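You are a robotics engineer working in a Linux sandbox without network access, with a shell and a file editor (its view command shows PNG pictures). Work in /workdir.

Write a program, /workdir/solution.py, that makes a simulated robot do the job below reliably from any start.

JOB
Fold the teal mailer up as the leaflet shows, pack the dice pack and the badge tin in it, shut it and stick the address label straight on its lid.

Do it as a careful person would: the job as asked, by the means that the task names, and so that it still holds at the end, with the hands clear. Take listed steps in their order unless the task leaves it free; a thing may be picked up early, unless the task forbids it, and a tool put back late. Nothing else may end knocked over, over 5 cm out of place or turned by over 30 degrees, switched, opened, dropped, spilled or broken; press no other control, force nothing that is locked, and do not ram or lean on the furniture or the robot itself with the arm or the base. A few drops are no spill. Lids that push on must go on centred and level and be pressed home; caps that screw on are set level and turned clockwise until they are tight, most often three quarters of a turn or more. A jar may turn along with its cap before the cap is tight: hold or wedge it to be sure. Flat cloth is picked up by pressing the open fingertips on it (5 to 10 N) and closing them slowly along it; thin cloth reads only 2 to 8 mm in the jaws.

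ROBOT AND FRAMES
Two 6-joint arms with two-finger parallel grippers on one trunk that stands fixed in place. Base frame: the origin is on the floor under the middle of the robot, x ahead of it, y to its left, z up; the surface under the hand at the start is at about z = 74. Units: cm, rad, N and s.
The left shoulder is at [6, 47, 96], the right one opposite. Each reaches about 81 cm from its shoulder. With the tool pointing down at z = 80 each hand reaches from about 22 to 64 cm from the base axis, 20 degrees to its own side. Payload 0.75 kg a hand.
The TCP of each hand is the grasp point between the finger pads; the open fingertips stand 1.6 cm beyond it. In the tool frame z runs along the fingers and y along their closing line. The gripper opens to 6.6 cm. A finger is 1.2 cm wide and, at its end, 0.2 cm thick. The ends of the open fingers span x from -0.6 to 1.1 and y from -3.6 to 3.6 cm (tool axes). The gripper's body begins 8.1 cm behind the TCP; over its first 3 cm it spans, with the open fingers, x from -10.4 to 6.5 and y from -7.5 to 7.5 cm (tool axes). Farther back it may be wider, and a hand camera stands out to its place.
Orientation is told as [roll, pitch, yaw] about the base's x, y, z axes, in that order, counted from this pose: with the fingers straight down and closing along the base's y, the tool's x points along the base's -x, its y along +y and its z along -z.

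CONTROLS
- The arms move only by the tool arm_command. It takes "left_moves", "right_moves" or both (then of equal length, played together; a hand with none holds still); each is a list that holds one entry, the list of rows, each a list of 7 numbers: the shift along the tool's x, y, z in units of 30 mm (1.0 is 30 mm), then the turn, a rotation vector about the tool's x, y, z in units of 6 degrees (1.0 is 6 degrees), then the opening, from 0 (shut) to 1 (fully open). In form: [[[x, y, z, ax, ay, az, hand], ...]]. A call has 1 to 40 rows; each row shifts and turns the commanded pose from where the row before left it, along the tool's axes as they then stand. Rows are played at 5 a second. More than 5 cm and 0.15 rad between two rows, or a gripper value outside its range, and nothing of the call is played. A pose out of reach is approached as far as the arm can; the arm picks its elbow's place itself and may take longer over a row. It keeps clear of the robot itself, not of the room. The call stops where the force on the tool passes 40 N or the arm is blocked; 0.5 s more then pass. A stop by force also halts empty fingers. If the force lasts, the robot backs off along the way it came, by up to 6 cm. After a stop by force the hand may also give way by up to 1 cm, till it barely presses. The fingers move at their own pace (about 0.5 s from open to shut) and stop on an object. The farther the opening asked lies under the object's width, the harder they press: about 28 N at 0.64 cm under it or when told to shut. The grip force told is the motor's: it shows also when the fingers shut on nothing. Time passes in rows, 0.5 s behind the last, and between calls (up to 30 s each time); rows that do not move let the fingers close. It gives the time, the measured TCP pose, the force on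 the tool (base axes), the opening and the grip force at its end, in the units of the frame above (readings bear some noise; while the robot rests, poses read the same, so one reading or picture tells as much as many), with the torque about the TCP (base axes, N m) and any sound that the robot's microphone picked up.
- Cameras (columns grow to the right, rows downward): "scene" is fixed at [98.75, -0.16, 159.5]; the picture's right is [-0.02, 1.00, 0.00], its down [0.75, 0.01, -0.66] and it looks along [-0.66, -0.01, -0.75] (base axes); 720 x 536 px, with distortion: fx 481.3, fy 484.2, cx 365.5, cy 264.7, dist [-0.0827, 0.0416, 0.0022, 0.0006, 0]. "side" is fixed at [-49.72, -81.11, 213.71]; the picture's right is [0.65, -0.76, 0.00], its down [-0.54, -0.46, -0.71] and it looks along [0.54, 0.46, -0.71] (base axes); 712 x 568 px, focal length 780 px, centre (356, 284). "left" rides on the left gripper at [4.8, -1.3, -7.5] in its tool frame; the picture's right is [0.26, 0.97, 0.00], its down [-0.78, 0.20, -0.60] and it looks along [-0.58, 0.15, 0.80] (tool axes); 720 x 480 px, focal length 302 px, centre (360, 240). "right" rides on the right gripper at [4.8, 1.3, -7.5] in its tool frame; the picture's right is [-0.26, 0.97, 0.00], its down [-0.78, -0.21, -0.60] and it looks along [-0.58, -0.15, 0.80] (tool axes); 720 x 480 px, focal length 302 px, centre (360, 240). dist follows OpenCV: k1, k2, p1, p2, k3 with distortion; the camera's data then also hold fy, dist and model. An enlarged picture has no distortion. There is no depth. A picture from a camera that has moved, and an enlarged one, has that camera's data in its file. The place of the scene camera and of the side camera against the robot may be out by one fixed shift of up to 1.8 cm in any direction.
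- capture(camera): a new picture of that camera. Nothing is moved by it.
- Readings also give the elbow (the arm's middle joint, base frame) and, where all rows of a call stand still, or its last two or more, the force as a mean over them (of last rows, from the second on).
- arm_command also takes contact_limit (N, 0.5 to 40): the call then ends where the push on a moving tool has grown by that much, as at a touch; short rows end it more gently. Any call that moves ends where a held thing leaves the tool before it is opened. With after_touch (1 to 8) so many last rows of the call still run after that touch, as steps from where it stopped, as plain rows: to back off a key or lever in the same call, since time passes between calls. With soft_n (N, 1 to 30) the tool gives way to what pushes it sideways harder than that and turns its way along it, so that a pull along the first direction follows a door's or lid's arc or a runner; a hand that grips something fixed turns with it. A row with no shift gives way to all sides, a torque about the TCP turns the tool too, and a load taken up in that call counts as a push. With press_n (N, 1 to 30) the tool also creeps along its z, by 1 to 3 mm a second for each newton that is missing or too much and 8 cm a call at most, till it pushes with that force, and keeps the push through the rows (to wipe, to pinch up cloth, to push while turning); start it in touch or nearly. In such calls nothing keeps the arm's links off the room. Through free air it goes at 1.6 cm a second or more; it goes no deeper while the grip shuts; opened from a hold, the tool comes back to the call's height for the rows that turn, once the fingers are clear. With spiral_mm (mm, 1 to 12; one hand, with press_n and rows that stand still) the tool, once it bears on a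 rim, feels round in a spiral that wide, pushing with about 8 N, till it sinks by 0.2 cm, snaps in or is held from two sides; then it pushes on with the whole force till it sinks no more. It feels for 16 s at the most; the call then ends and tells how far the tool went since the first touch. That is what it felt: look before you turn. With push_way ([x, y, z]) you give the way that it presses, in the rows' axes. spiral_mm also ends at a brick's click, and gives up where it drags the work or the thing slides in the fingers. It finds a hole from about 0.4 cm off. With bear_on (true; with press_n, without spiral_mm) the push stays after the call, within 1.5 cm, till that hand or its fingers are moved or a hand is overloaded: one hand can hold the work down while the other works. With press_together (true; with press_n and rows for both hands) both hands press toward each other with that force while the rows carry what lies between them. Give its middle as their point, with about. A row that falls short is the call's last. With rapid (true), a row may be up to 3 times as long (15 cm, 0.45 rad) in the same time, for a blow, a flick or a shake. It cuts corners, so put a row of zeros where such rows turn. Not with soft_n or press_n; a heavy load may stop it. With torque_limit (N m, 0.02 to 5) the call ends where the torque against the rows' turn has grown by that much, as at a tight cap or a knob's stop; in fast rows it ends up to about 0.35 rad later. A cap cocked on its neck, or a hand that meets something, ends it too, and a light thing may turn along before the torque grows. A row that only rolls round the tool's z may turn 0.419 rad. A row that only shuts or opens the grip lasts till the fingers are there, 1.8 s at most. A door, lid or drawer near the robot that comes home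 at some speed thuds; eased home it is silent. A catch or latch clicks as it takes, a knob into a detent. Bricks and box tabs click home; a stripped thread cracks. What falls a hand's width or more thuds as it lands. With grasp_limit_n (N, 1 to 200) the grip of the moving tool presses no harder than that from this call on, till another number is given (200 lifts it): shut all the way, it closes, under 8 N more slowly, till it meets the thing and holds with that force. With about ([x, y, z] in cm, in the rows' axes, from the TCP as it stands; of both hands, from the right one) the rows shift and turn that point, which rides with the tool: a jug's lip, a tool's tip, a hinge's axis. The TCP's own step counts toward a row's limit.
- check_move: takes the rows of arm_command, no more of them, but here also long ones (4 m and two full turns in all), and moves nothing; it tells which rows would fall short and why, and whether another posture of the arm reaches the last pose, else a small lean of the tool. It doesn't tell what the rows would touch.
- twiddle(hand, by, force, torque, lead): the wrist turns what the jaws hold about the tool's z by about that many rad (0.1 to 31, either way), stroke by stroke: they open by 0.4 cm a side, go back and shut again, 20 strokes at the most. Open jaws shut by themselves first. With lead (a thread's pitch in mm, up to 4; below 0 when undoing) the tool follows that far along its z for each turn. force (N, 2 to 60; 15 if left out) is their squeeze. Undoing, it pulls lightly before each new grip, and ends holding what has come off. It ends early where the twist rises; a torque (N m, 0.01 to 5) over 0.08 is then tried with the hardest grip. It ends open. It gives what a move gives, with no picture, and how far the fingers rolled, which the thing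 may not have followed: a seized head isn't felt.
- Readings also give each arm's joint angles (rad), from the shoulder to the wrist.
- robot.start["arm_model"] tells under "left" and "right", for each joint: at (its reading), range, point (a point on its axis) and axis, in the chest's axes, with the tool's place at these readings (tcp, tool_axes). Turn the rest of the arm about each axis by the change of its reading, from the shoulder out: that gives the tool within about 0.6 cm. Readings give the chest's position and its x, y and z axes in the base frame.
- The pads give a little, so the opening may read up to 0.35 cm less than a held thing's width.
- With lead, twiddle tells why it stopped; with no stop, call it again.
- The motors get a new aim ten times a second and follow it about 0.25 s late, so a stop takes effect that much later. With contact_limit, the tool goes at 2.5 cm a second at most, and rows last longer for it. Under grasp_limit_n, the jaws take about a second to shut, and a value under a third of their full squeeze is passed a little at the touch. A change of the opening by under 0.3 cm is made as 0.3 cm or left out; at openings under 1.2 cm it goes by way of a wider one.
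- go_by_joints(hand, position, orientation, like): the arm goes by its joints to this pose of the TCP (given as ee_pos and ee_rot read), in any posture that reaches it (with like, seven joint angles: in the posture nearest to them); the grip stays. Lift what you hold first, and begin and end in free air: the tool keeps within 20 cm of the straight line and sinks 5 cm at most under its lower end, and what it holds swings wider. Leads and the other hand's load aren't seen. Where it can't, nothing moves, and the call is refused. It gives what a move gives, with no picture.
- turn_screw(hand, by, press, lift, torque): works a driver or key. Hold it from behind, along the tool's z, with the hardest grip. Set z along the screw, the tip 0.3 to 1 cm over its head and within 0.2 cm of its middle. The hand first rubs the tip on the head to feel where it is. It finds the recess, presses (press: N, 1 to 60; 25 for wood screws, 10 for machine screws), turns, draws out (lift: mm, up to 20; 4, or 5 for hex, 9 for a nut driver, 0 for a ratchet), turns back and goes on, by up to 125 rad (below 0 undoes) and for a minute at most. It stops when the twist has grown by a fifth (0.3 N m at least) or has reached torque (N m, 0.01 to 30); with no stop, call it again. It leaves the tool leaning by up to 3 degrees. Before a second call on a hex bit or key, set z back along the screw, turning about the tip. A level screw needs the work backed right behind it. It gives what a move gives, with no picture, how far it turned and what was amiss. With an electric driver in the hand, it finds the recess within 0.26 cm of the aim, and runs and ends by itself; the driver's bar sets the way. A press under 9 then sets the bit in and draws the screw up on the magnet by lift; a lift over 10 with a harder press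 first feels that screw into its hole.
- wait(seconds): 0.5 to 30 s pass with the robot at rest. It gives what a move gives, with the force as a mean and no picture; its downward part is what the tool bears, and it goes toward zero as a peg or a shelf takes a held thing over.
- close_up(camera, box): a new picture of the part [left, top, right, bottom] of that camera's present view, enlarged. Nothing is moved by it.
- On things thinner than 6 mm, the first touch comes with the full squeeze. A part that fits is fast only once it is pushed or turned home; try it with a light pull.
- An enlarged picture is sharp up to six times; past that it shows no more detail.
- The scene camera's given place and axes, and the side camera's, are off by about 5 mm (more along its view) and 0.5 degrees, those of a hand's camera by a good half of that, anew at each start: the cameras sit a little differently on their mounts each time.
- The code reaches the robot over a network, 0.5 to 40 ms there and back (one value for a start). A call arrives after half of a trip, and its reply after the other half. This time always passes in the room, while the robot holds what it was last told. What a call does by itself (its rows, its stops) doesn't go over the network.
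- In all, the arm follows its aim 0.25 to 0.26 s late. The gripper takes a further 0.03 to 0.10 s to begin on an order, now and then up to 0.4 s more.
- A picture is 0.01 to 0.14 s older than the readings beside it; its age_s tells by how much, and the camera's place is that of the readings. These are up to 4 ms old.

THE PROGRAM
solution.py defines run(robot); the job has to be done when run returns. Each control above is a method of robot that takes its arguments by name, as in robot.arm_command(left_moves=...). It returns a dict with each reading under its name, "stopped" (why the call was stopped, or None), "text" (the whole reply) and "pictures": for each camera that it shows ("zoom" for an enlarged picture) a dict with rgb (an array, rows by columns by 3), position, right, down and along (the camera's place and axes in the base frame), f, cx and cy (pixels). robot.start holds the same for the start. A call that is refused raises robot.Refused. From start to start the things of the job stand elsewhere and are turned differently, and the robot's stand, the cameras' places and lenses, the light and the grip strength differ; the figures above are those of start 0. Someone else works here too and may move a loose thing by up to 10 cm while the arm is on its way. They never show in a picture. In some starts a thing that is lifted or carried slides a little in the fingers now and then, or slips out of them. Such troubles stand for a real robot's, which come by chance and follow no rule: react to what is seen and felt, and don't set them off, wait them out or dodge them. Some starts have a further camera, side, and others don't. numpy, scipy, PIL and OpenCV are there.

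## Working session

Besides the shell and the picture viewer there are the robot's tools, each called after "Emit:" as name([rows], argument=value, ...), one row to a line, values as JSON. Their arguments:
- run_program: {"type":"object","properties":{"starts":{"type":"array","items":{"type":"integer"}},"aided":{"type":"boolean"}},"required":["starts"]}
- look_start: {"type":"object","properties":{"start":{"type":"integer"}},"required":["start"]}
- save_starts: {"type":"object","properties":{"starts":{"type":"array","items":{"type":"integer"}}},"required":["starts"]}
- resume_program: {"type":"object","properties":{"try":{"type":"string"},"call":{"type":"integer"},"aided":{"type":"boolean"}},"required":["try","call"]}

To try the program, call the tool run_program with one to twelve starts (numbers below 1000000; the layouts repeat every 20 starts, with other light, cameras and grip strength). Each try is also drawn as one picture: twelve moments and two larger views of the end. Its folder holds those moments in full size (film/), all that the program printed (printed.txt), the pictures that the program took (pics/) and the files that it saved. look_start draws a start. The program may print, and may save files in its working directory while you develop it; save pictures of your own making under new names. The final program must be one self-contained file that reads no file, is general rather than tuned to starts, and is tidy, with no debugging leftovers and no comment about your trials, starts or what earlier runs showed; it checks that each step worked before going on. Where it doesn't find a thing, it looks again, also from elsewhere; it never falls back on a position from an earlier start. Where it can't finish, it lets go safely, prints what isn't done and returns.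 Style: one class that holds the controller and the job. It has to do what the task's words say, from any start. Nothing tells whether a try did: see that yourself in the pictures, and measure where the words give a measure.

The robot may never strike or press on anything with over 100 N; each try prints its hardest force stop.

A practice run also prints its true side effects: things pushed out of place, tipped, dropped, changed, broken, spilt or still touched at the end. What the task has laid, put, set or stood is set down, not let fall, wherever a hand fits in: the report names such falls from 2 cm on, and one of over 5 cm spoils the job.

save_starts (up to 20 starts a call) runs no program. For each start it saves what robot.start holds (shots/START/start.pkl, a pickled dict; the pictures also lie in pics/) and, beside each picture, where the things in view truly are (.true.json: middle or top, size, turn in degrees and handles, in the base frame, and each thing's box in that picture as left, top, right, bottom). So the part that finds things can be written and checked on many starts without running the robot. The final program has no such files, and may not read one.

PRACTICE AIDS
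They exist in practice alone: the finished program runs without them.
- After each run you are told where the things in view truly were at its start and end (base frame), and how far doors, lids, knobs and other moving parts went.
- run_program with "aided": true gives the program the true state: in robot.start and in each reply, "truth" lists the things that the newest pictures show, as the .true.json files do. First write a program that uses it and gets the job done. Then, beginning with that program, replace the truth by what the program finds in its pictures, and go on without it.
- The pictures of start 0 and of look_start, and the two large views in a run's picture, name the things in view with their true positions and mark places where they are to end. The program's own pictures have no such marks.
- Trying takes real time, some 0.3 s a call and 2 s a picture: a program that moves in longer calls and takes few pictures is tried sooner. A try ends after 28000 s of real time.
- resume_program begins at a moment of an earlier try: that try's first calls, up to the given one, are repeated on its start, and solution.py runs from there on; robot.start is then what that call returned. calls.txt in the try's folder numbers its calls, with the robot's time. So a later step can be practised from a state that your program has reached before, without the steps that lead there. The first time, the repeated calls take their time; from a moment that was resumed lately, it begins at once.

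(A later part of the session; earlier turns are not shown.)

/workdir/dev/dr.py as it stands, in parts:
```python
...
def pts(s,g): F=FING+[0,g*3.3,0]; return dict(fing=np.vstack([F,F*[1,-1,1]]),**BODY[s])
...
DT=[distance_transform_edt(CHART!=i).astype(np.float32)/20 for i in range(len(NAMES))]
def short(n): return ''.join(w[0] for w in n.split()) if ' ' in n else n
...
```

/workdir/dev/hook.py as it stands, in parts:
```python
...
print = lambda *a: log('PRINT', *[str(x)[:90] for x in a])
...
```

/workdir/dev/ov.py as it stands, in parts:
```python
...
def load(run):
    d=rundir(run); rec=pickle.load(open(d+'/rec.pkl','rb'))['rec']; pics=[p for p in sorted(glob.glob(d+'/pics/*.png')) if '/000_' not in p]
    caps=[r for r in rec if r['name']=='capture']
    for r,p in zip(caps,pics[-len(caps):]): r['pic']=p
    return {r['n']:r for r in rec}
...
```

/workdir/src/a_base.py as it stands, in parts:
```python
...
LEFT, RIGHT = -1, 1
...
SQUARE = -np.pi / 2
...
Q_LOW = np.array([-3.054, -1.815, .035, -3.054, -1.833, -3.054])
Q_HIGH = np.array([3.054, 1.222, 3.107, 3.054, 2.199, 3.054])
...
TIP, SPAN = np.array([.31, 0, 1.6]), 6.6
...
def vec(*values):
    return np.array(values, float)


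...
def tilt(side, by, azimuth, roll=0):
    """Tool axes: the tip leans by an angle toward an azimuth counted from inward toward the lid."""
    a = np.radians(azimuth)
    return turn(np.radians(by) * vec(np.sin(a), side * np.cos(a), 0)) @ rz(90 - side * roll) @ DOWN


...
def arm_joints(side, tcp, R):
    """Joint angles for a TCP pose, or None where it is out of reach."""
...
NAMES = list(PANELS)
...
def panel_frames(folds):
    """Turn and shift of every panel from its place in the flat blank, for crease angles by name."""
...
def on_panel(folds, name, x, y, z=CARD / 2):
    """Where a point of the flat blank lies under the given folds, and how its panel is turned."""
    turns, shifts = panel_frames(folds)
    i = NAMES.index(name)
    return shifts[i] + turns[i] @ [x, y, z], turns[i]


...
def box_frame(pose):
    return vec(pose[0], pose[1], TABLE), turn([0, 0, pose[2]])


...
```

```bash
cd /workdir && for i in 4 5 7 1 2 8; do dev/l 065_start$i 3 7; done
```

```text
/workdir/runs/065_start4
== 3 folding the back wall @59 t=134 cpu=47
78 raise_back [0.0 0.0 0.5] 367 96 3 | bw 66/62 l 0/7 lbe -3/0 rbe -2/0
87 drag [0 -0.1 0.1] 378 97 2 | bw 63/62 lbe -3/0 rbe -2/0
101 set_back [0.0 0.0 0.6] 434 94 3 | bw 99/96 lbe -41/-75 rbe -40/-37
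== 4 folding the front wall @101 t=254 cpu=61
110 drag [0.0 -0.1 0.5] 402 94 3 | lbe -40/-37
125 raise_front [0.1 -0.2 0.5] 354 94 3 | fw 16/17 bw 94/91 lfe 22/22
145 set_front [0.0 -0.1 0.8] 438 98 5 | fw 93/93 lfe -25/-32 rfe -30/-32
== 5 folding the left ears @145 t=376 cpu=70
153 STOP row 22 (left hand): the force on the tool passed its limit at 40 fold_ear<fold_ears<fold_ears_in
PRINT Trying again: the arm stopped: stopped in row 22 (left hand): the force on the tool passed its limit at 
162 fold_ears_in [0.0 -0.2 0.7] 387 94 7 | bw 98/96 lfe 100/98 lbe -6/-3
171 fold_ears [0.0 0 0.3] 154 76 5 | bw 88/83 lfe 100/98 lbe 80/80 llw 0/50
== 6 raising the left wall @171 t=462 cpu=85
177 pry_side [-0.1 0.0 0.7] 175 82 7 | low 13/13
184 leave [-0.1 0.0 1.2] 159 81 6 | bw 81/79 lbe 79/90 low 48/47
192 leave [0.1 -0.1 1.0] 165 84 7 | lbe 79/80 low 49/48 lwt 40/42
== 7 locking the left wall @192 t=517 cpu=90
203 leave [0.0 -0.2 0.4] 139 84 9 | lfe 98/89 llw 0/67 low 48/52 lwt 46/39 liw 69/76
214 leave [-0.1 0 0.7] 144 72 14 | lfe 97/71 low 57/13 lwt 87/47 liw 90/60 rfe -29/-24 rbe -32/-30
225 leave [-0.1 -0.4 0] 126 66 15 | low 89/8 lwt 62/42 liw 34/53 rfe -22/-24
236 leave [0 -0.5 1.0] 105 62 14 | low 87/9 lwt 58/44 liw 54/54
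PRINT Not done: locking the left wall folding the right ears raising the right wall locking t
END 240 t 700.6
/workdir/runs/065_start5
== 3 folding the back wall @69 t=163 cpu=53
88 raise_back [-0.1 0 -0.5] 356 97 1 | bw 66/-0 l 0/7 lbe -3/0 rbe -4/0
97 drag [0 0.0 -0.3] 356 93 3 | bw 66/-0 lbe -1/0 rbe -3/0
111 set_back [0 0 -0.7] 417 93 4 | bw 100/97 lbe -43/-77 rbe -44/-38
== 4 folding the front wall @111 t=282 cpu=67
120 drag [0 0 -0.6] 393 90 3 | lbe -43/-38
135 raise_front [-0.1 0.1 -0.7] 376 91 4 | fw 17/17 bw 95/92 lfe 25/22
149 set_front [0.1 0.1 0] 480 91 8 | fw 91/92 lfe -31/-31 rfe -21/-31
== 5 folding the left ears @149 t=397 cpu=77
153 STOP row 10 (left hand): the force on the tool passed its limit at 40 fold_ear<fold_ears<fold_ears_in
PRINT Trying again: the arm stopped: stopped in row 10 (left hand): the force on the tool passed its limit at 
162 fold_ears_in [0 0.0 -0.8] 434 96 8 | lfe -20/-23 lbe -41/-38
175 fold_ears [0.1 0 -0.6] 209 80 8 | bw 95/83 lfe 91/90 lbe 76/80 llw 0/49
== 6 raising the left wall @175 t=479 cpu=92
181 pry_side [0 0.0 -0.1] 205 77 10 | low 12/13
188 leave [0.1 0.0 -0.2] 219 77 8 | lbe 76/90 low 49/47 rbe -35/-38
196 leave [0.1 -0.1 -0.7] 198 75 10 | lbe 76/79 low 47/48 lwt 40/38
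== 7 locking the left wall @196 t=534 cpu=97
207 leave [-0.1 -0.1 -0.4] 158 72 13 | bw 86/84 lfe 85/89 llw 0/67 low 53/55 lwt 27/39 liw 88/74
215 leave [0.1 -0.6 -0.1] 103 56 18 | lfe 84/80 low 72/18 lwt 72/67 liw 5/42 rfe -28/-31 rbe -42/-37
PRINT Trying again: the mailer does not look as expected
224 lock_side [0 0.1 0] 365 80 23 | low 22/18 lwt 96/67 liw 10/42 rfe -23/-31
237 leave [-0.1 0 0.1] 167 62 19 | fw 84/90 lfe 75/75 low 41/11 lwt 39/62 liw 3/37
248 leave [0.1 -0.2 -0.9] 156 67 19 | lfe 66/67 low 54/7 lwt 90/60 liw 86/36
PRINT Not done: locking the left wall folding the right ears raising the right wall locking t
END 252 t 741.5
/workdir/runs/065_start7
== 3 folding the back wall @69 t=152 cpu=50
88 raise_back [-0.1 -0.2 -0.3] 370 96 3 | bw 68/64 l 0/6 lbe -2/0 rbe -1/0
98 drag [-0.1 -0.2 0.4] 380 95 3 | bw 64/64 lbe -3/0 rbe -2/0
111 set_back [-0.1 0 0.7] 448 93 5 | bw 98/96 lbe -40/-74 rbe -40/-36
== 4 folding the front wall @111 t=271 cpu=64
120 drag [-0.1 -0.1 0.5] 412 95 4 | bw 92/96 lbe -41/-36
135 raise_front [-0.2 -0.2 0.3] 390 95 3 | fw 17/16 bw 92/90 lfe 20/20
156 set_front [0.0 -0.1 0.7] 525 97 8 | fw 92/93 lfe -29/-30 rfe -29/-30
== 5 folding the left ears @156 t=395 cpu=73
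169 fold_ears [-0.2 -0.1 -0.2] 220 83 10 | bw 86/82 lfe 98/96 lbe 76/76 llw 0/49
== 6 raising the left wall @169 t=438 cpu=80
175 pry_side [-0.3 -0.2 0.8] 212 82 10 | low 13/13 rfe -24/-30
182 leave [-0.2 -0.1 0.2] 213 83 8 | bw 81/77 lbe 76/91 low 49/48
190 leave [0.1 -0.5 0.8] 241 86 7 | lfe 91/96 lbe 76/76 low 45/48 lwt 46/41
== 7 locking the left wall @190 t=494 cpu=86
193 STOP row 5 (left hand): the held thing left the tool; the commanded p roll_side<lock_side<_run_code
PRINT Trying again: the arm stopped: stopped in row 5 (left hand): the held thing left the tool; the commanded
202 lock_side [-0.1 -0.3 -0.1] 326 84 18 | llw 0/64 low 73/58 lwt 66/43 liw 2/58 rbe -36/-31
208 STOP row 10 (left hand): the held thing left the tool; the commanded  roll_side<lock_side<_run_code
215 leave [0.2 -0.8 0.5] 116 68 14 | fw 79/89 bw 75/75 llw 0/53 low 52/58 lwt 68/35 liw 4/47
226 leave [-0.1 -0.2 0.8] 140 62 19 | bw 79/85 lfe 86/69 low 32/11 lwt 47/74 liw 11/29 rfe -18/-22
237 leave [-0.1 -0.1 0.8] 145 66 19 | bw 86/84 lfe 75/70 low 26/7 lwt 32/70 liw 3/27
PRINT Not done: locking the left wall folding the right ears raising the right wall locking t
END 241 t 666.7
/workdir/runs/065_start1
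== 3 folding the back wall @83 t=185 cpu=52
102 raise_back [-0.1 0.1 0.4] 356 90 6 | bw 67/66 lbe -5/0 rbe -3/0
111 drag [0.0 0.1 0.1] 364 90 4 | bw 64/66 lbe -4/0 rbe -3/0
125 set_back [0 0.1 -0.2] 422 87 8 | bw 96/96 lbe -42/-78 rbe -43/-39
== 4 folding the front wall @125 t=304 cpu=66
134 drag [0 0.1 0.4] 409 88 7 | bw 91/96 lbe -41/-39
149 raise_front [-0.1 0.1 0.3] 378 90 9 | fw 18/17 bw 91/91 lfe 19/20
172 set_front [0 0.1 0.3] 422 92 14 | fw 92/93 lfe -25/-29 rfe -25/-30
== 5 folding the left ears @172 t=431 cpu=76
185 fold_ears [-0.2 0.1 0.1] 209 79 16 | lfe 94/96 lbe 88/89
== 6 raising the left wall @185 t=476 cpu=82
191 pry_side [0 0.0 0.3] 223 83 15 | low 11/12
198 leave [0.1 0.0 0.1] 225 80 16 | low 49/48 lwt 0/5
206 leave [0.1 -0.1 0.2] 230 85 17 | low 47/48 lwt 41/39
== 7 locking the left wall @206 t=531 cpu=88
214 leave [0.1 0 -0.3] 220 81 12 | lfe 90/90 lbe 82/90 low 89/90 lwt 38/70 liw 2/109
220 CLICK roll_side<lock_side<_run_code
225 leave [0.1 0.1 -0.1] 209 76 20 | low 89/90 lwt 93/93 liw 94/86
/workdir/runs/065_start2
== 3 folding the back wall @56 t=133 cpu=50
70 raise_back [0.1 0.1 -0.1] 519 97 2 | bw 0/-0 lbe 1/0 rbe 1/0
89 raise_back [0.1 0.1 0.4] 358 95 3 | bw 68/66 l 0/6 lbe -1/0 rbe -1/0
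98 drag [0.1 0.1 0.1] 372 94 3 | bw 66/66 lbe -1/0 rbe -1/0
111 set_back [0.0 0.2 1.0] 428 92 4 | bw 96/95 lbe -42/-75 rbe -41/-36
== 4 folding the front wall @111 t=300 cpu=69
120 drag [0.1 0.1 0.6] 422 95 3 | lbe -41/-36
135 raise_front [0.2 0.0 -0.5] 403 95 4 | fw 17/17 lfe 19/18
150 set_front [0.2 0.0 -0.1] 539 98 6 | fw 92/92 lfe -28/-29 rfe -29/-29
== 5 folding the left ears @150 t=416 cpu=79
163 fold_ears [-0.1 -0.1 0.1] 258 97 6 | bw 85/84 lfe 90/92 lbe 88/88
== 6 raising the left wall @163 t=460 cpu=84
169 pry_side [0.0 0.0 0.3] 266 97 4 | low 12/13
176 leave [0.0 -0.1 0.2] 271 94 4 | low 48/48
184 leave [0.0 -0.1 0.3] 301 97 6 | low 46/48 lwt 46/42
== 7 locking the left wall @184 t=514 cpu=89
190 CLICK roll_side<lock_side<_run_code
195 leave [0.0 0 0.3] 256 92 5 | low 90/90 lwt 93/92 liw 94/87
/workdir/runs/065_start8
== 3 folding the back wall @69 t=150 cpu=51
88 raise_back [0.1 0.0 -0.1] 369 95 2 | bw 67/66 lbe -3/0 rbe -1/0
97 drag [0 0.0 0.0] 377 95 3 | bw 64/66 lbe -3/0 rbe -1/0
111 set_back [0.0 0.1 -0.4] 418 94 4 | bw 95/96 lbe -43/-75 rbe -40/-38
== 4 folding the front wall @111 t=270 cpu=65
120 drag [0.2 0.0 -0.1] 410 95 4 | lbe -43/-38
135 raise_front [0.0 0.0 0.0] 382 95 4 | fw 17/17 lfe 19/21
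156 set_front [0.1 0 0.4] 535 98 6 | fw 93/94 lfe -29/-32 rfe -32/-32
== 5 folding the left ears @156 t=394 cpu=75
169 fold_ears [-0.2 -0.1 0.0] 244 97 7 | bw 84/84 lfe 93/96 lbe 87/88
== 6 raising the left wall @169 t=439 cpu=81
175 pry_side [0.0 -0.3 -0.2] 267 96 6 | low 11/12
182 leave [0.0 -0.2 0.4] 263 95 7 | low 48/48
190 leave [0.1 -0.1 -0.4] 265 95 5 | low 48/48 lwt 39/39
== 7 locking the left wall @190 t=494 cpu=86
196 CLICK roll_side<lock_side<_run_code
201 leave [0.0 0 -0.3] 234 92 6 | lfe 93/90 low 91/90 lwt 93/90 liw 93/90
```

```bash
cd /workdir && cat > dev/t2.py <<'E'
import sys; sys.argv=['x','99']
src=open('/workdir/dev/dr.py').read().split("for i in (range(20)")[0]; exec(src)
def clear(at,R,folds,side=LEFT,g=0,names=('lid','tuck','left wing','back')):
    turns,shifts=panel_frames(folds); tcp=at-R@TIP; out={}
    for k,P in pts(side,g).items():
        P=P@R.T+tcp; out[k+'/table']=P[:,2].min()+(5 if k=='fing' else 0)
        for j,nm in enumerate(NAMES):
            if nm not in names: continue
            Q=(P-shifts[j])@turns[j]; c=np.clip(np.round((Q[:,:2]+30)*20),0,1199).astype(int); out[k+'/'+short(nm)]=np.hypot(DT[j][c[:,1],c[:,0]],Q[:,2]-.15).min()-.15
    return out
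if __name__=='__main__':
  side=LEFT; end=1; name='left back ear'
  for back in (84,96):
    folds={'back':back,'front':90}
    for angle,off in [(-38,1.3),(-20,.9)]+[(a,.5) for a in np.linspace(0,158,9)]:
        height = np.interp(angle, [90, 152], [1.9, 1.4])
        at, Q = on_panel({**folds, name: angle}, name, side * 12.3, end * (5.25 + height), -off)
        R=tilt(side,48,np.interp(angle,[-10,70],[-10,15]),0)
        print(back,int(angle),at.round(1),{k:round(float(v),1) for k,v in clear(at,R,folds).items() if v<1.6})
E
python3 dev/t2.py; dev/rd 065_start4 149 154 L; dev/rd 065_start5 150 154 L; dev/rd 065_start7 157 169 L; ls runs/065_start7/pics | tr '\n' ' ' | cut -c1-1500
```

```text
84 -38 [-10.7   8.7   1.6] {}
84 -20 [-11.7   7.7   1.7] {'rail/lw': 1.1}
84 0 [-12.3   6.2   1.8] {'rail/lw': 1.2}
84 19 [-12.3   5.1   1.9] {'rail/lw': 1.3}
84 39 [-12.    4.    2.1] {}
84 59 [-11.2   3.1   2.2] {}
84 79 [-10.3   2.5   2.2] {}
84 98 [-9.1  2.2  2.2] {}
84 118 [-8.   2.4  2. ] {'big/lw': 0.6}
84 138 [-7.   2.9  1.8] {'big/lw': 0.2}
84 158 [-6.2  3.7  1.6] {'fing/back': 0.9, 'fing/lid': 1.3, 'fing/lw': 1.1, 'big/lw': 0.7}
96 -38 [-10.7   8.4   2.2] {}
96 -20 [-11.7   7.3   2.1] {}
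96 0 [-12.3   5.9   2. ] {}
96 19 [-12.3   4.7   1.8] {'rail/lw': 1.2}
96 39 [-12.    3.6   1.7] {'rail/lw': 0.9}
96 59 [-11.2   2.7   1.6] {'rail/lw': 0.9}
96 79 [-10.3   2.1   1.6] {}
96 98 [-9.1  1.9  1.5] {}
96 118 [-8.   2.   1.3] {'fing/lw': 1.2}
96 138 [-7.   2.6  1.2] {'fing/back': 1.1, 'fing/lid': 1.5, 'fing/lw': 0.7, 'body/lw': 1.1}
96 158 [-6.2  3.4  1.2] {'fing/back': 0.2, 'fing/lid': 0.4, 'fing/lw': -0.1, 'rail/lid': 0.8, 'rail/lw': 0.8, 'body/lw': 0.0, 'big/lw': 0.8}
149 fold_ear 400 | L w0.00 F 11 -4 -6 @ -6.6 -3.2 1.4 e -0.4 0.3 -0.0
150 wait 403 | L w0.00 F 9 -3 -6 @ -6.5 -3.3 1.5 e -0.3 0.2 0.1
151 fold_ear 405 | L w0.00 F 10 -4 -9 @ -16.0 -3.6 5.0 e -0.2 0.2 0.1
152 swing 407 | L w0.00 F -12 1 3 @ -19.1 5.0 8.0 e -0.1 -0.1 0.0
153 fold_ear 412 | L w0.00 F 4 -1 0 @ -9.9 8.9 4.7 e -3.7 5.4 3.5
154 withdraw 416 | L w1.30 F 0 -1 -9 @ -14.4 6.9 19.1 e -4.6 -2.0 14.4
150 swing 410 | L w6.60 F 4 -4 -2 @ -14.9 -7.8 16.3 e -0.0 0.2 0.3
151 pinch 413 | L w6.60 F 3 -2 -3 @ -14.9 -7.8 16.4 e -0.0 0.2 0.4
152 swing 415 | L w0.00 F 2 -1 4 @ -18.9 -4.7 8.1 e 0.1 0.3 0.1
153 fold_ear 418 | L w0.01 F 8 -5 -10 @ -10.9 -7.2 3.2 e -4.7 -3.6 1.8
154 withdraw 422 | L w1.30 F -1 -1 -8 @ -15.6 -8.5 19.0 e -4.7 -1.3 15.7
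157 swing 407 | L w6.59 F 4 -4 -3 @ -14.6 -8.1 16.0 e 0.1 -0.5 -0.0
158 pinch 411 | L w6.59 F 4 -4 -2 @ -14.6 -8.2 16.0 e 0.1 -0.5 -0.0
159 swing 413 | L w0.00 F 2 -2 4 @ -18.8 -5.2 7.8 e 0.2 -0.2 -0.2
160 fold_ear 418 | L w0.00 F 10 -5 -5 @ -5.9 -3.9 1.3 e 0.3 -0.3 -0.1
161 wait 422 | L w0.00 F 8 -4 -5 @ -6.0 -3.9 1.3 e 0.2 -0.4 -0.1
162 fold_ear 423 | L w0.00 F 9 -5 -9 @ -15.6 -3.9 5.0 e 0.2 -0.1 0.1
163 swing 425 | L w0.00 F -13 2 3 @ -19.1 4.9 7.8 e -0.1 -0.3 -0.2
164 fold_ear 430 | L w0.00 F -11 9 6 @ -6.7 3.6 1.2 e -0.5 0.1 -0.1
165 wait 434 | L w0.00 F -9 8 5 @ -6.7 3.7 1.2 e -0.5 0.2 -0.1
166 fold_ear 436 | L w0.00 F 10 -5 -7 @ -15.9 3.7 4.8 e -0.1 -0.1 -0.1
167 swing 438 | L w6.59 F 10 -5 -4 @ -15.0 -7.3 15.9 e 0.0 -0.2 -0.1
000_left.json 000_left.png 000_right.json 000_right.png 000_scene.json 000_scene.png 000_side.json 000_side.png 003_left.json 003_left.png 004_right.json 004_right.png 007_left.json 007_left.png 008_right.json 008_right.png 010_left.json 010_left.png 011_right.json 011_right.png 014_left.json 014_left.png 015_right.json 015_right.png 017_left.json 017_left.png 018_right.json 018_right.png 021_left.json 021_left.png 022_right.json 022_right.png 025_left.json 025_left.png 026_right.json 026_right.png 028_left.json 028_left.png 031_left.json 031_left.png 033_left.json 033_left.png 036_left.json 036_left.png 050_left.json 050_left.png 051_right.json 051_right.png 064_left.json 064_left.png 065_right.json 065_right.png 067_left.json 067_left.png 068_right.json 068_right.png 070_left.json 070_left.png 071_right.json 071_right.png 074_left.json 074_left.png 075_right.json 075_right.png 079_left.json 079_left.png 080_right.json 080_right.png 083_left.json 083_left.png 084_right.json 084_right.png 107_left.json 107_left.png 108_right.json 108_right.png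 118_left.json 118_left.png 119_right.json 119_right.png 134_left.json 134_left.png 135_right.json 135_right.png 144_left.json 144_left.png 145_right.json 145_right.png 162_left.json 162_left.png 163_right.json 163_right.png 186_left.json 186_left.png 187_right.json 187_right.png 200_left.json 200_left.png 201_right.json 201_right.png 207_left.json 207_left.png 208_right.json 208_right.png 215_left.json 215_left.png 216_right.json 216_ri
```

```bash
cd /workdir && cat > dev/t3.py <<'E'
exec(open('/workdir/dev/t2.py').read().split("if __name__")[0])
import itertools
side=LEFT; end=1; name='left back ear'
d=Dry(R_()); 
def room(side,at,R,place):
    d.box=vec(*place,SQUARE); o,B=box_frame(d.box); q=arm_joints(side,o+B@(at-R@TIP),B@R)
    return -1 if q is None else min((q-Q_LOW).min(),(Q_HIGH-q).min(),q[4]-.2,q[2]-.5)
for angle,off in [(0,.5),(40,.5),(80,.5),(105,.5),(130,.5),(158,.5)]:
    res=[]
    for by,az,roll in itertools.product((30,36,42,48,54),(-10,0,10,20,30,40,50),(-60,-45,-30,-15,0,15,30,45,60)):
        R=tilt(side,by,az,roll); m={}
        for back in (80,88,96):
            folds={'back':back,'front':90,'left front ear':95}
            height = np.interp(angle, [90, 152], [1.9, 1.4])
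            at, Q = on_panel({**folds, name: angle}, name, side * 12.3, end * (5.25 + height), -off)
            for k,v in clear(at,R,folds,names=('lid','left wing','left front ear','front')).items(): m[k]=min(v+.7*k.startswith('fing'),m.get(k,9))
        k=min(m,key=m.get); rm=min(room(LEFT,at,R,(42.5,1)),room(RIGHT,at*[-1,1,1],tilt(RIGHT,by,az,roll),(39,9)))
        res.append((round(float(m[k]),1),by,az,roll,k,round(float(rm),2)))
    print(angle,*sorted([r for r in res if r[-1]>.12],reverse=True)[:7],sep='\n   ')
E
time python3 dev/t3.py
```

```text
0
   (2.7, 54, 10, -45, 'big/lw', 0.4)
   (2.6, 54, 30, -30, 'cam/table', 0.2)
   (2.6, 54, 20, -30, 'rail/table', 0.28)
   (2.6, 54, -10, -60, 'rail/table', 0.29)
   (2.5, 48, 0, -45, 'rail/lw', 0.38)
   (2.4, 48, 20, -30, 'big/lw', 0.18)
   (2.3, 54, 30, -15, 'rail/table', 0.2)
40
   (3.0, 48, 20, -15, 'rail/table', 0.17)
   (2.6, 54, 20, -30, 'rail/table', 0.29)
   (2.3, 54, 30, -15, 'rail/table', 0.22)
   (2.3, 54, 30, -30, 'big/lw', 0.22)
   (2.2, 48, 0, -30, 'rail/lw', 0.41)
   (2.1, 54, 10, -45, 'big/lw', 0.39)
   (2.1, 54, 0, -45, 'big/lw', 0.39)
80
   (2.4, 48, 20, 0, 'rail/table', 0.14)
   (2.0, 54, 30, -15, 'big/lw', 0.21)
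   (1.6, 54, 20, -15, 'rail/table', 0.27)
   (1.6, 48, 10, -15, 'big/lw', 0.27)
   (1.4, 54, 30, 0, 'rail/table', 0.21)
   (1.4, 54, 0, -30, 'rail/table', 0.38)
   (1.4, 48, 20, -15, 'big/lw', 0.14)
105
   (1.4, 48, 10, 0, 'big/lw', 0.25)
   (1.3, 54, 30, 0, 'rail/table', 0.18)
   (1.1, 54, 30, 30, 'rail/table', 0.19)
   (1.1, 54, 20, -15, 'big/lw', 0.24)
   (1.1, 54, 10, -15, 'rail/table', 0.34)
   (1.0, 54, 30, 60, 'rail/table', 0.19)
   (1.0, 54, 30, -60, 'big/lw', 0.15)
130
   (0.9, 54, 30, 30, 'rail/table', 0.15)
   (0.8, 54, 40, 30, 'fing/lfe', 0.13)
   (0.8, 54, 30, 15, 'rail/table', 0.15)
   (0.8, 54, 20, 15, 'rail/table', 0.21)
   (0.8, 54, 20, 0, 'big/lw', 0.21)
   (0.8, 54, 10, 0, 'rail/table', 0.32)
   (0.7, 54, 40, 45, 'fing/lfe', 0.13)
158
   (0.6, 54, 50, 60, 'fing/lfe', 0.13)
   (0.2, 54, 20, 15, 'rail/lw', 0.19)
   (0.2, 54, 20, 0, 'big/lw', 0.19)
   (0.2, 54, 10, 0, 'rail/lw', 0.31)
   (0.2, 54, 0, -30, 'rail/lw', 0.29)
   (0.1, 54, 50, -45, 'rail/front', 0.14)
   (0.0, 54, 50, 45, 'cam/front', 0.13)
real	0m11.563s
user	0m11.394s
sys	0m0.346s
```

```bash
cd /workdir && cat > dev/t3.py <<'E'
exec(open('/workdir/dev/t2.py').read().split("if __name__")[0])
import itertools
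side=LEFT; end=1; name='left back ear'
d=Dry(R_()); 
def room(side,at,R,place):
    d.box=vec(*place,SQUARE); o,B=box_frame(d.box); q=arm_joints(side,o+B@(at-R@TIP),B@R)
    return -1 if q is None else min((q-Q_LOW).min(),(Q_HIGH-q).min(),q[4]-.2,q[2]-.5)
for by,az,roll,r,h in ((48,15,0,3.3,0),(52,10,-15,3.3,0),(52,5,-25,3.3,0),(54,0,-30,3.3,0),(56,5,-30,3.3,0),(56,0,-40,3.1,0),(58,0,-45,3.1,.2),(54,-5,-40,3.1,0)):
  print(by,az,roll,r,h); R=tilt(side,by,az,roll)
  for angle,off in [(-38,2),(0,.5),(50,.5),(105,.5),(130,.5),(155,.5)]:
        m={}
        for back in (80,88,96):
            folds={'back':back,'front':90,'left front ear':95}
            height = np.interp(angle, [90, 152], [1.9, 1.4])+h
            at, Q = on_panel({**folds, name: angle}, name, side * (9+r), end * (5.25 + height), -off)
            for k,v in clear(at,R,folds,names=('lid','left wing','left front ear','front')).items(): m[k]=min(v,m.get(k,9))
        print('   ',angle,'%.2f %.2f'%(room(LEFT,at,R,(42.5,1)),room(RIGHT,at*[-1,1,1],tilt(RIGHT,by,az,roll),(39,9))),*['%s=%.1f'%kv for kv in m.items() if kv[1]<1.5])
E
time python3 dev/t3.py
```

```text
48 15 0 3.3 0
    -38 0.41 0.27 rail/lw=-0.1
    0 0.40 0.25 rail/lw=0.8
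    50 0.38 0.23 rail/lw=1.2
    105 0.34 0.18 fing/lfe=1.3 big/lw=1.4
    130 0.32 0.17 fing/lfe=0.7 fing/lw=1.0 big/lw=0.2
    155 0.31 0.16 fing/lid=0.6 fing/lfe=1.5 fing/lw=0.0 rail/lid=1.0 rail/lw=0.9 body/lw=0.2 big/lw=0.0
52 10 -15 3.3 0
    -38 0.38 0.34 rail/table=1.3 rail/lw=-0.1
    0 0.45 0.37
    50 0.49 0.35
    105 0.46 0.31 fing/lfe=1.4 big/lw=0.8
    130 0.44 0.29 fing/lfe=1.0 fing/lw=1.2 rail/table=1.4 big/lw=-0.1
    155 0.42 0.28 fing/lid=0.8 fing/lfe=1.3 fing/lw=0.1 rail/table=1.3 rail/lw=0.9 body/lw=0.5 big/lw=-0.1
52 5 -25 3.3 0
    -38 0.35 0.31 rail/table=1.5 rail/lw=0.2
    0 0.43 0.39
    50 0.46 0.41
    105 0.45 0.37 big/lw=0.0
    130 0.43 0.36 fing/lfe=1.2 fing/lw=1.0 big/lw=-0.0
    155 0.40 0.33 fing/lid=0.7 fing/lw=-0.1 rail/table=1.5 rail/lw=0.6 body/lw=0.3 big/lw=-0.1
54 0 -30 3.3 0
    -38 0.31 0.27 rail/table=1.1 rail/lw=0.4
    0 0.39 0.35
    50 0.43 0.39
    105 0.42 0.36 fing/lw=1.5 rail/table=1.3 big/lw=0.1
    130 0.39 0.33 fing/lfe=1.4 fing/lw=0.8 rail/table=1.1 big/lw=0.0
    155 0.36 0.30 fing/lid=0.6 fing/lw=-0.1 rail/table=1.0 rail/lw=0.4 body/lw=0.7 big/lw=0.2
56 5 -30 3.3 0
    -38 0.34 0.29 rail/table=0.8 rail/lw=0.8
    0 0.40 0.37 rail/table=1.4
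    50 0.44 0.40 rail/table=1.3
    105 0.43 0.38 rail/table=1.0 big/lw=0.2
    130 0.41 0.35 fing/lfe=1.3 fing/lw=1.3 rail/table=0.9 big/lw=-0.1
    155 0.38 0.31 fing/lid=1.0 fing/lw=0.2 rail/table=0.8 rail/lw=1.2 body/lw=1.0 big/lw=-0.1
56 0 -40 3.1 0
    -38 0.30 0.26 rail/table=1.1 rail/lw=0.9
    0 0.37 0.34
    50 0.41 0.37
    105 0.40 0.35 rail/table=1.3 big/lw=-0.0
    130 0.38 0.32 fing/lw=1.1 rail/table=1.1 big/lw=-0.1
    155 0.35 0.29 fing/lid=1.0 fing/lw=-0.1 rail/table=1.1 rail/lw=0.9 body/lw=1.0 big/lw=-0.1
58 0 -45 3.1 0.2
    -38 0.30 0.26 rail/table=1.2
    0 0.37 0.34
    50 0.40 0.37
    105 0.40 0.35 rail/table=1.4 big/lw=-0.0
    130 0.37 0.32 fing/lw=1.2 rail/table=1.2 big/lw=-0.1
    155 0.35 0.29 fing/lid=1.2 fing/lw=0.2 rail/table=1.1 rail/lw=1.2 body/lw=1.4 big/lw=-0.1
54 -5 -40 3.1 0
    -38 0.28 0.23 rail/table=1.3 rail/lw=0.8
    0 0.35 0.32
    50 0.39 0.36
    105 0.39 0.33 fing/lw=1.2 rail/table=1.5 big/lw=-0.0
    130 0.36 0.30 fing/lw=0.5 rail/table=1.3 rail/lw=1.2 big/lw=0.0
    155 0.33 0.27 fing/lid=0.6 fing/lw=-0.1 rail/table=1.2 rail/lw=0.1 body/lw=0.8 big/lw=0.2
real	0m1.733s
user	0m1.591s
sys	0m0.310s
```

```bash
cd /workdir && sed -i 's/^for by,az,roll,r,h in .*/for by,az,roll,r,h in ((50,10,20,3.3,0),(50,10,30,3.3,0),(53,12,22,3.3,0),(53,12,30,3.1,.2),(52,20,35,3.1,.2),(50,-10,20,3.3,0),(50,-10,0,3.3,0)):/' dev/t3.py && python3 dev/t3.py
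```

```text
50 10 20 3.3 0
    -38 0.39 0.34 rail/lw=0.7 cam/lw=0.9
    0 0.46 0.35 rail/lw=1.5
    50 0.47 0.32 rail/lw=1.1
    105 0.43 0.28 rail/lw=-0.1
    130 0.41 0.26 fing/lfe=1.4 fing/lw=1.1 rail/lw=-0.1
    155 0.40 0.26 fing/lid=1.2 fing/lw=0.1 rail/table=1.5 rail/lid=0.8 rail/lw=-0.1 body/lw=1.1
50 10 30 3.3 0
    -38 0.39 0.34 cam/lw=0.3
    0 0.46 0.35
    50 0.47 0.32 rail/lw=1.1
    105 0.43 0.28 rail/lw=-0.1
    130 0.41 0.26 fing/lfe=1.2 fing/lw=1.4 rail/lw=-0.1
    155 0.41 0.26 fing/lid=1.4 fing/lw=0.5 rail/table=1.5 rail/lid=0.7 rail/lw=-0.1 body/lw=1.3
53 12 22 3.3 0
    -38 0.39 0.34 rail/table=0.9 rail/lw=0.7 cam/lw=1.2
    0 0.45 0.36 rail/table=1.4
    50 0.49 0.35 rail/table=1.3
    105 0.46 0.30 rail/table=1.1 rail/lw=0.1
    130 0.44 0.28 fing/lfe=1.3 rail/table=0.9 rail/lw=-0.1
    155 0.42 0.27 fing/lid=1.5 fing/lw=0.5 rail/table=0.8 rail/lid=1.5 rail/lw=-0.1
53 12 30 3.1 0.2
    -38 0.39 0.35 rail/table=1.1 cam/lw=0.6
    0 0.46 0.36
    50 0.49 0.34
    105 0.46 0.30 rail/table=1.3 rail/lw=-0.0
    130 0.44 0.28 fing/lfe=1.4 rail/table=1.1 rail/lw=-0.1
    155 0.43 0.27 fing/lw=0.8 rail/table=1.0 rail/lw=-0.1
52 20 35 3.1 0.2
    -38 0.38 0.22 fing/lw=1.4 rail/table=1.3 rail/lw=0.6 cam/lw=0.3
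    0 0.40 0.25
    50 0.40 0.24
    105 0.36 0.20 rail/table=1.5 rail/lw=0.1
    130 0.34 0.17 fing/lfe=1.1 rail/table=1.3 rail/lw=-0.1
    155 0.32 0.15 fing/lfe=1.2 fing/lw=0.9 rail/table=1.2 rail/lw=-0.1
50 -10 20 3.3 0
    -38 0.25 0.20 cam/lw=1.0
    0 0.34 0.30
    50 0.39 0.34 rail/lw=0.7
    105 0.38 0.32 rail/lw=-0.1
    130 0.35 0.28 fing/lw=0.6 rail/lid=1.5 rail/lw=-0.1 body/lw=1.4 cam/lw=0.9
    155 0.32 0.24 fing/lid=0.9 fing/lw=-0.1 rail/lid=0.5 rail/lw=-0.1 body/lw=0.3 cam/lw=-0.1
50 -10 0 3.3 0
    -38 0.25 0.20
    0 0.34 0.30 rail/lw=1.5
    50 0.39 0.34 rail/lw=0.7
    105 0.38 0.32 fing/lw=0.9 rail/lw=-0.1
    130 0.35 0.28 fing/lid=1.4 fing/lw=0.1 rail/lid=1.4 rail/lw=-0.1 body/lw=1.3
    155 0.32 0.24 fing/lid=0.3 fing/lw=-0.1 rail/table=1.5 rail/lid=0.3 rail/lw=-0.1 body/lw=0.3 cam/lw=0.8 big/lw=1.1
```

```bash
cd /workdir && sed -i 's/^for by,az,roll,r,h in .*/for by,az,roll,r,h in ((51,20,8,3.2,0),(51,20,14,3.2,0),(52,25,15,3.2,.1),(52,17,10,3.2,.1)):/' dev/t3.py && sed -i 's/if kv\[1\]<1.5/if kv[1]<2/; s/\[(-38,2),(0,.5),(50,.5),/[/' dev/t3.py && python3 dev/t3.py
```

```text
51 20 8 3.2 0
    105 0.34 0.18 fing/lfe=1.3 fing/lw=2.0 rail/table=1.6
    130 0.32 0.15 fing/lfe=0.7 fing/lw=1.3 rail/table=1.4 rail/lw=1.9 big/lw=1.1
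    155 0.30 0.13 fing/lid=1.1 fing/lfe=1.2 fing/lw=0.3 rail/table=1.4 rail/lid=1.3 rail/lw=1.0 body/lw=1.2 cam/front=1.8 cam/lfe=1.9 big/lw=0.0
51 20 14 3.2 0
    105 0.34 0.18 fing/lfe=1.3 rail/table=1.6 rail/lw=1.5
    130 0.32 0.15 fing/lfe=0.8 fing/lw=1.2 rail/table=1.5 rail/lw=1.1 big/lw=1.7
    155 0.30 0.13 fing/lid=1.2 fing/lfe=1.2 fing/lw=0.1 rail/table=1.4 rail/lid=1.1 rail/lw=0.2 body/lw=1.3 cam/front=1.9 cam/lfe=2.0 big/lw=0.7
52 25 15 3.2 0.1
    105 0.32 0.16 fing/lfe=1.2 rail/table=1.5
    130 0.30 0.13 fing/lfe=0.5 fing/lw=1.6 rail/table=1.3 rail/lw=2.0 big/lw=1.7
    155 0.27 0.10 fing/lid=1.3 fing/lfe=0.9 fing/lw=0.6 rail/table=1.2 rail/lid=1.5 rail/lw=1.0 body/lw=1.9 cam/front=1.3 cam/lfe=1.4 big/lw=0.8
52 17 10 3.2 0.1
    105 0.39 0.23 fing/lfe=1.4 fing/lw=1.9 rail/table=1.5 rail/lw=1.6
    130 0.37 0.20 fing/lfe=0.9 fing/lw=1.1 rail/table=1.3 rail/lw=1.2 big/lw=1.4
    155 0.35 0.19 fing/lid=1.1 fing/lfe=1.4 fing/lw=-0.0 rail/table=1.3 rail/lid=1.3 rail/lw=0.3 body/lw=1.3 big/lw=0.7
```

```bash
cd /workdir && dev/rd 065_start5 32 35; python3 - <<'E'
import pickle,numpy as np,glob,json
for r in sorted(glob.glob('/workdir/runs/065*')):
    R=pickle.load(open(f'{r}/rec.pkl','rb'))['rec']
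    print(r[-6:],*[(x['after'][0]*[1,1,57.3]).round(1).tolist() for i,x in enumerate(R) if 'after' in x and (x['n']<40 or 'drag' in R[i-2]['where'])])
E
dev/rd 065_start6 32 47
```

```text
32 swing 75 | L w0.00 F -4 3 2 @ -11.6 2.5 8.1 e -0.1 -0.0 0.1 | R w0.00 F -12 -14 1 @ 11.6 2.5 8.1 e 0.1 0.0 0.1
33 drag 77 | L w0.00 F -1 0 13 @ -11.6 2.5 0.3 e -0.1 -0.0 -0.1 | R w0.00 F -1 0 15 @ 11.7 2.4 0.3 e 0.2 -0.1 -0.0
34 drag 78 | L w0.00 F 6 -7 -0 @ -10.8 2.7 0.4 e -9.1 -4.5 0.0 | R w0.00 F -10 -13 4 @ 12.8 1.4 0.7 e -5.2 6.6 0.4
35 withdraw 83 | L w1.30 F -0 -1 -8 @ -12.2 3.7 17.5 e -1.4 0.9 17.1 | R w0.00 F -8 -10 4 @ 12.6 1.4 0.8 e -5.4 6.7 0.5
start0 [31.5, -7.8, -61.4] [31.5, -0.6, -80.5] [32.2, 1.8, -88.4] [34.7, 2.0, -89.6] [41.6, 1.3, -89.4]
start1 [32.8, -3.9, -123.2] [33.4, 1.9, -97.4] [32.7, 2.0, -94.2] [34.8, 2.0, -89.6] [41.7, 0.9, -90.2]
start2 [25.5, 1.8, -91.4] [31.6, 2.0, -90.6] [34.9, 2.1, -89.8] [41.9, 1.1, -90.3]
start4 [28.4, -1.3, -97.5] [31.9, 1.8, -91.1] [34.7, 1.9, -89.9] [41.7, 1.2, -89.5]
start5 [29.3, 8.4, -57.8] [32.7, 2.3, -85.8] [34.9, 2.1, -90.1] [41.8, 1.3, -90.4]
start6 [31.9, -1.2, -113.0] [33.0, 2.0, -95.6] [32.9, 2.0, -94.8]
start7 [32.2, 10.8, -105.9] [32.3, 3.5, -92.9] [32.4, 2.8, -91.4] [34.9, 2.0, -89.5] [41.8, 1.1, -89.4]
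start8 [32.0, -6.2, -71.2] [32.0, 0.1, -85.4] [31.9, 1.7, -89.3] [34.7, 2.0, -89.7] [41.8, 0.9, -89.8]
32 swing 68 | L w0.00 F -10 10 1 @ -11.6 2.6 8.0 e -0.1 0.1 0.0 | R w0.00 F -7 -8 2 @ 11.6 2.6 8.0 e 0.1 0.1 0.0
33 drag 70 | L w0.00 F -5 3 18 @ -11.6 2.4 0.4 e -0.1 -0.1 0.1 | R w0.00 F 0 -0 16 @ 11.5 2.4 0.4 e -0.0 -0.1 0.0
34 drag 72 | L w0.00 F 9 -8 1 @ -15.4 -3.2 0.4 e -0.8 0.4 0.1 | R w0.00 F -14 -12 20 @ 7.2 4.9 0.3 e 0.5 -0.6 -0.0
35 drag 73 | L w0.00 F 11 -3 4 @ -12.2 3.0 0.5 e -0.6 0.6 0.2 | R w0.00 F -9 -7 20 @ 11.6 1.8 0.3 e 0.2 -0.6 -0.0
36 drag 74 | L w0.00 F 8 -0 3 @ -11.9 2.6 0.5 e -0.3 0.2 0.2 | R w0.00 F -13 -8 18 @ 11.6 2.2 0.3 e 0.2 -0.2 -0.0
37 drag 76 | L w0.00 F 8 -8 -6 @ -13.6 1.2 8.3 e -0.0 -0.2 -0.1 | R w0.00 F 7 9 -5 @ 13.5 1.6 8.5 e 0.0 0.2 0.1
38 swing 79 | L w6.56 F 7 -6 -3 @ -15.0 -7.0 15.9 e 0.0 0.0 -0.1 | R w6.60 F 8 6 -2 @ 15.0 -6.8 16.0 e 0.0 0.2 0.0
41 swing 83 | L w0.00 F -10 8 1 @ -11.6 2.6 8.1 e -0.1 0.1 0.1 | R w0.00 F -10 -9 0 @ 11.4 2.6 8.0 e -0.1 0.1 0.0
42 drag 85 | L w0.00 F -7 5 19 @ -11.6 2.5 0.5 e -0.1 0.0 0.1 | R w0.00 F -7 -4 17 @ 11.7 2.5 0.3 e 0.2 -0.0 -0.0
43 drag 86 | L w0.00 F 10 -7 2 @ -12.4 1.1 0.5 e -0.7 0.7 0.2 | R w0.00 F -6 -5 17 @ 11.6 2.5 0.4 e 0.2 -0.1 0.0
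44 drag 87 | L w0.00 F 11 -5 3 @ -12.0 3.2 0.5 e -0.5 0.7 0.2 | R w0.00 F -6 -5 16 @ 11.8 2.4 0.4 e 0.2 -0.1 0.0
45 drag 88 | L w0.00 F 5 -2 -2 @ -11.6 2.7 0.6 e -0.0 0.2 0.2 | R w0.00 F -7 -6 19 @ 11.8 2.4 0.4 e 0.2 -0.1 0.0
46 drag 90 | L w0.00 F 8 -8 -6 @ -13.6 1.5 8.1 e -0.1 -0.0 -0.2 | R w0.00 F 9 8 -5 @ 13.8 1.6 8.3 e 0.2 0.1 -0.1
47 swing 93 | L w6.60 F 7 -7 -2 @ -15.0 -7.1 15.9 e 0.0 -0.1 -0.1 | R w6.56 F 8 8 -2 @ 14.9 -6.9 16.0 e -0.1 0.1 -0.0
```

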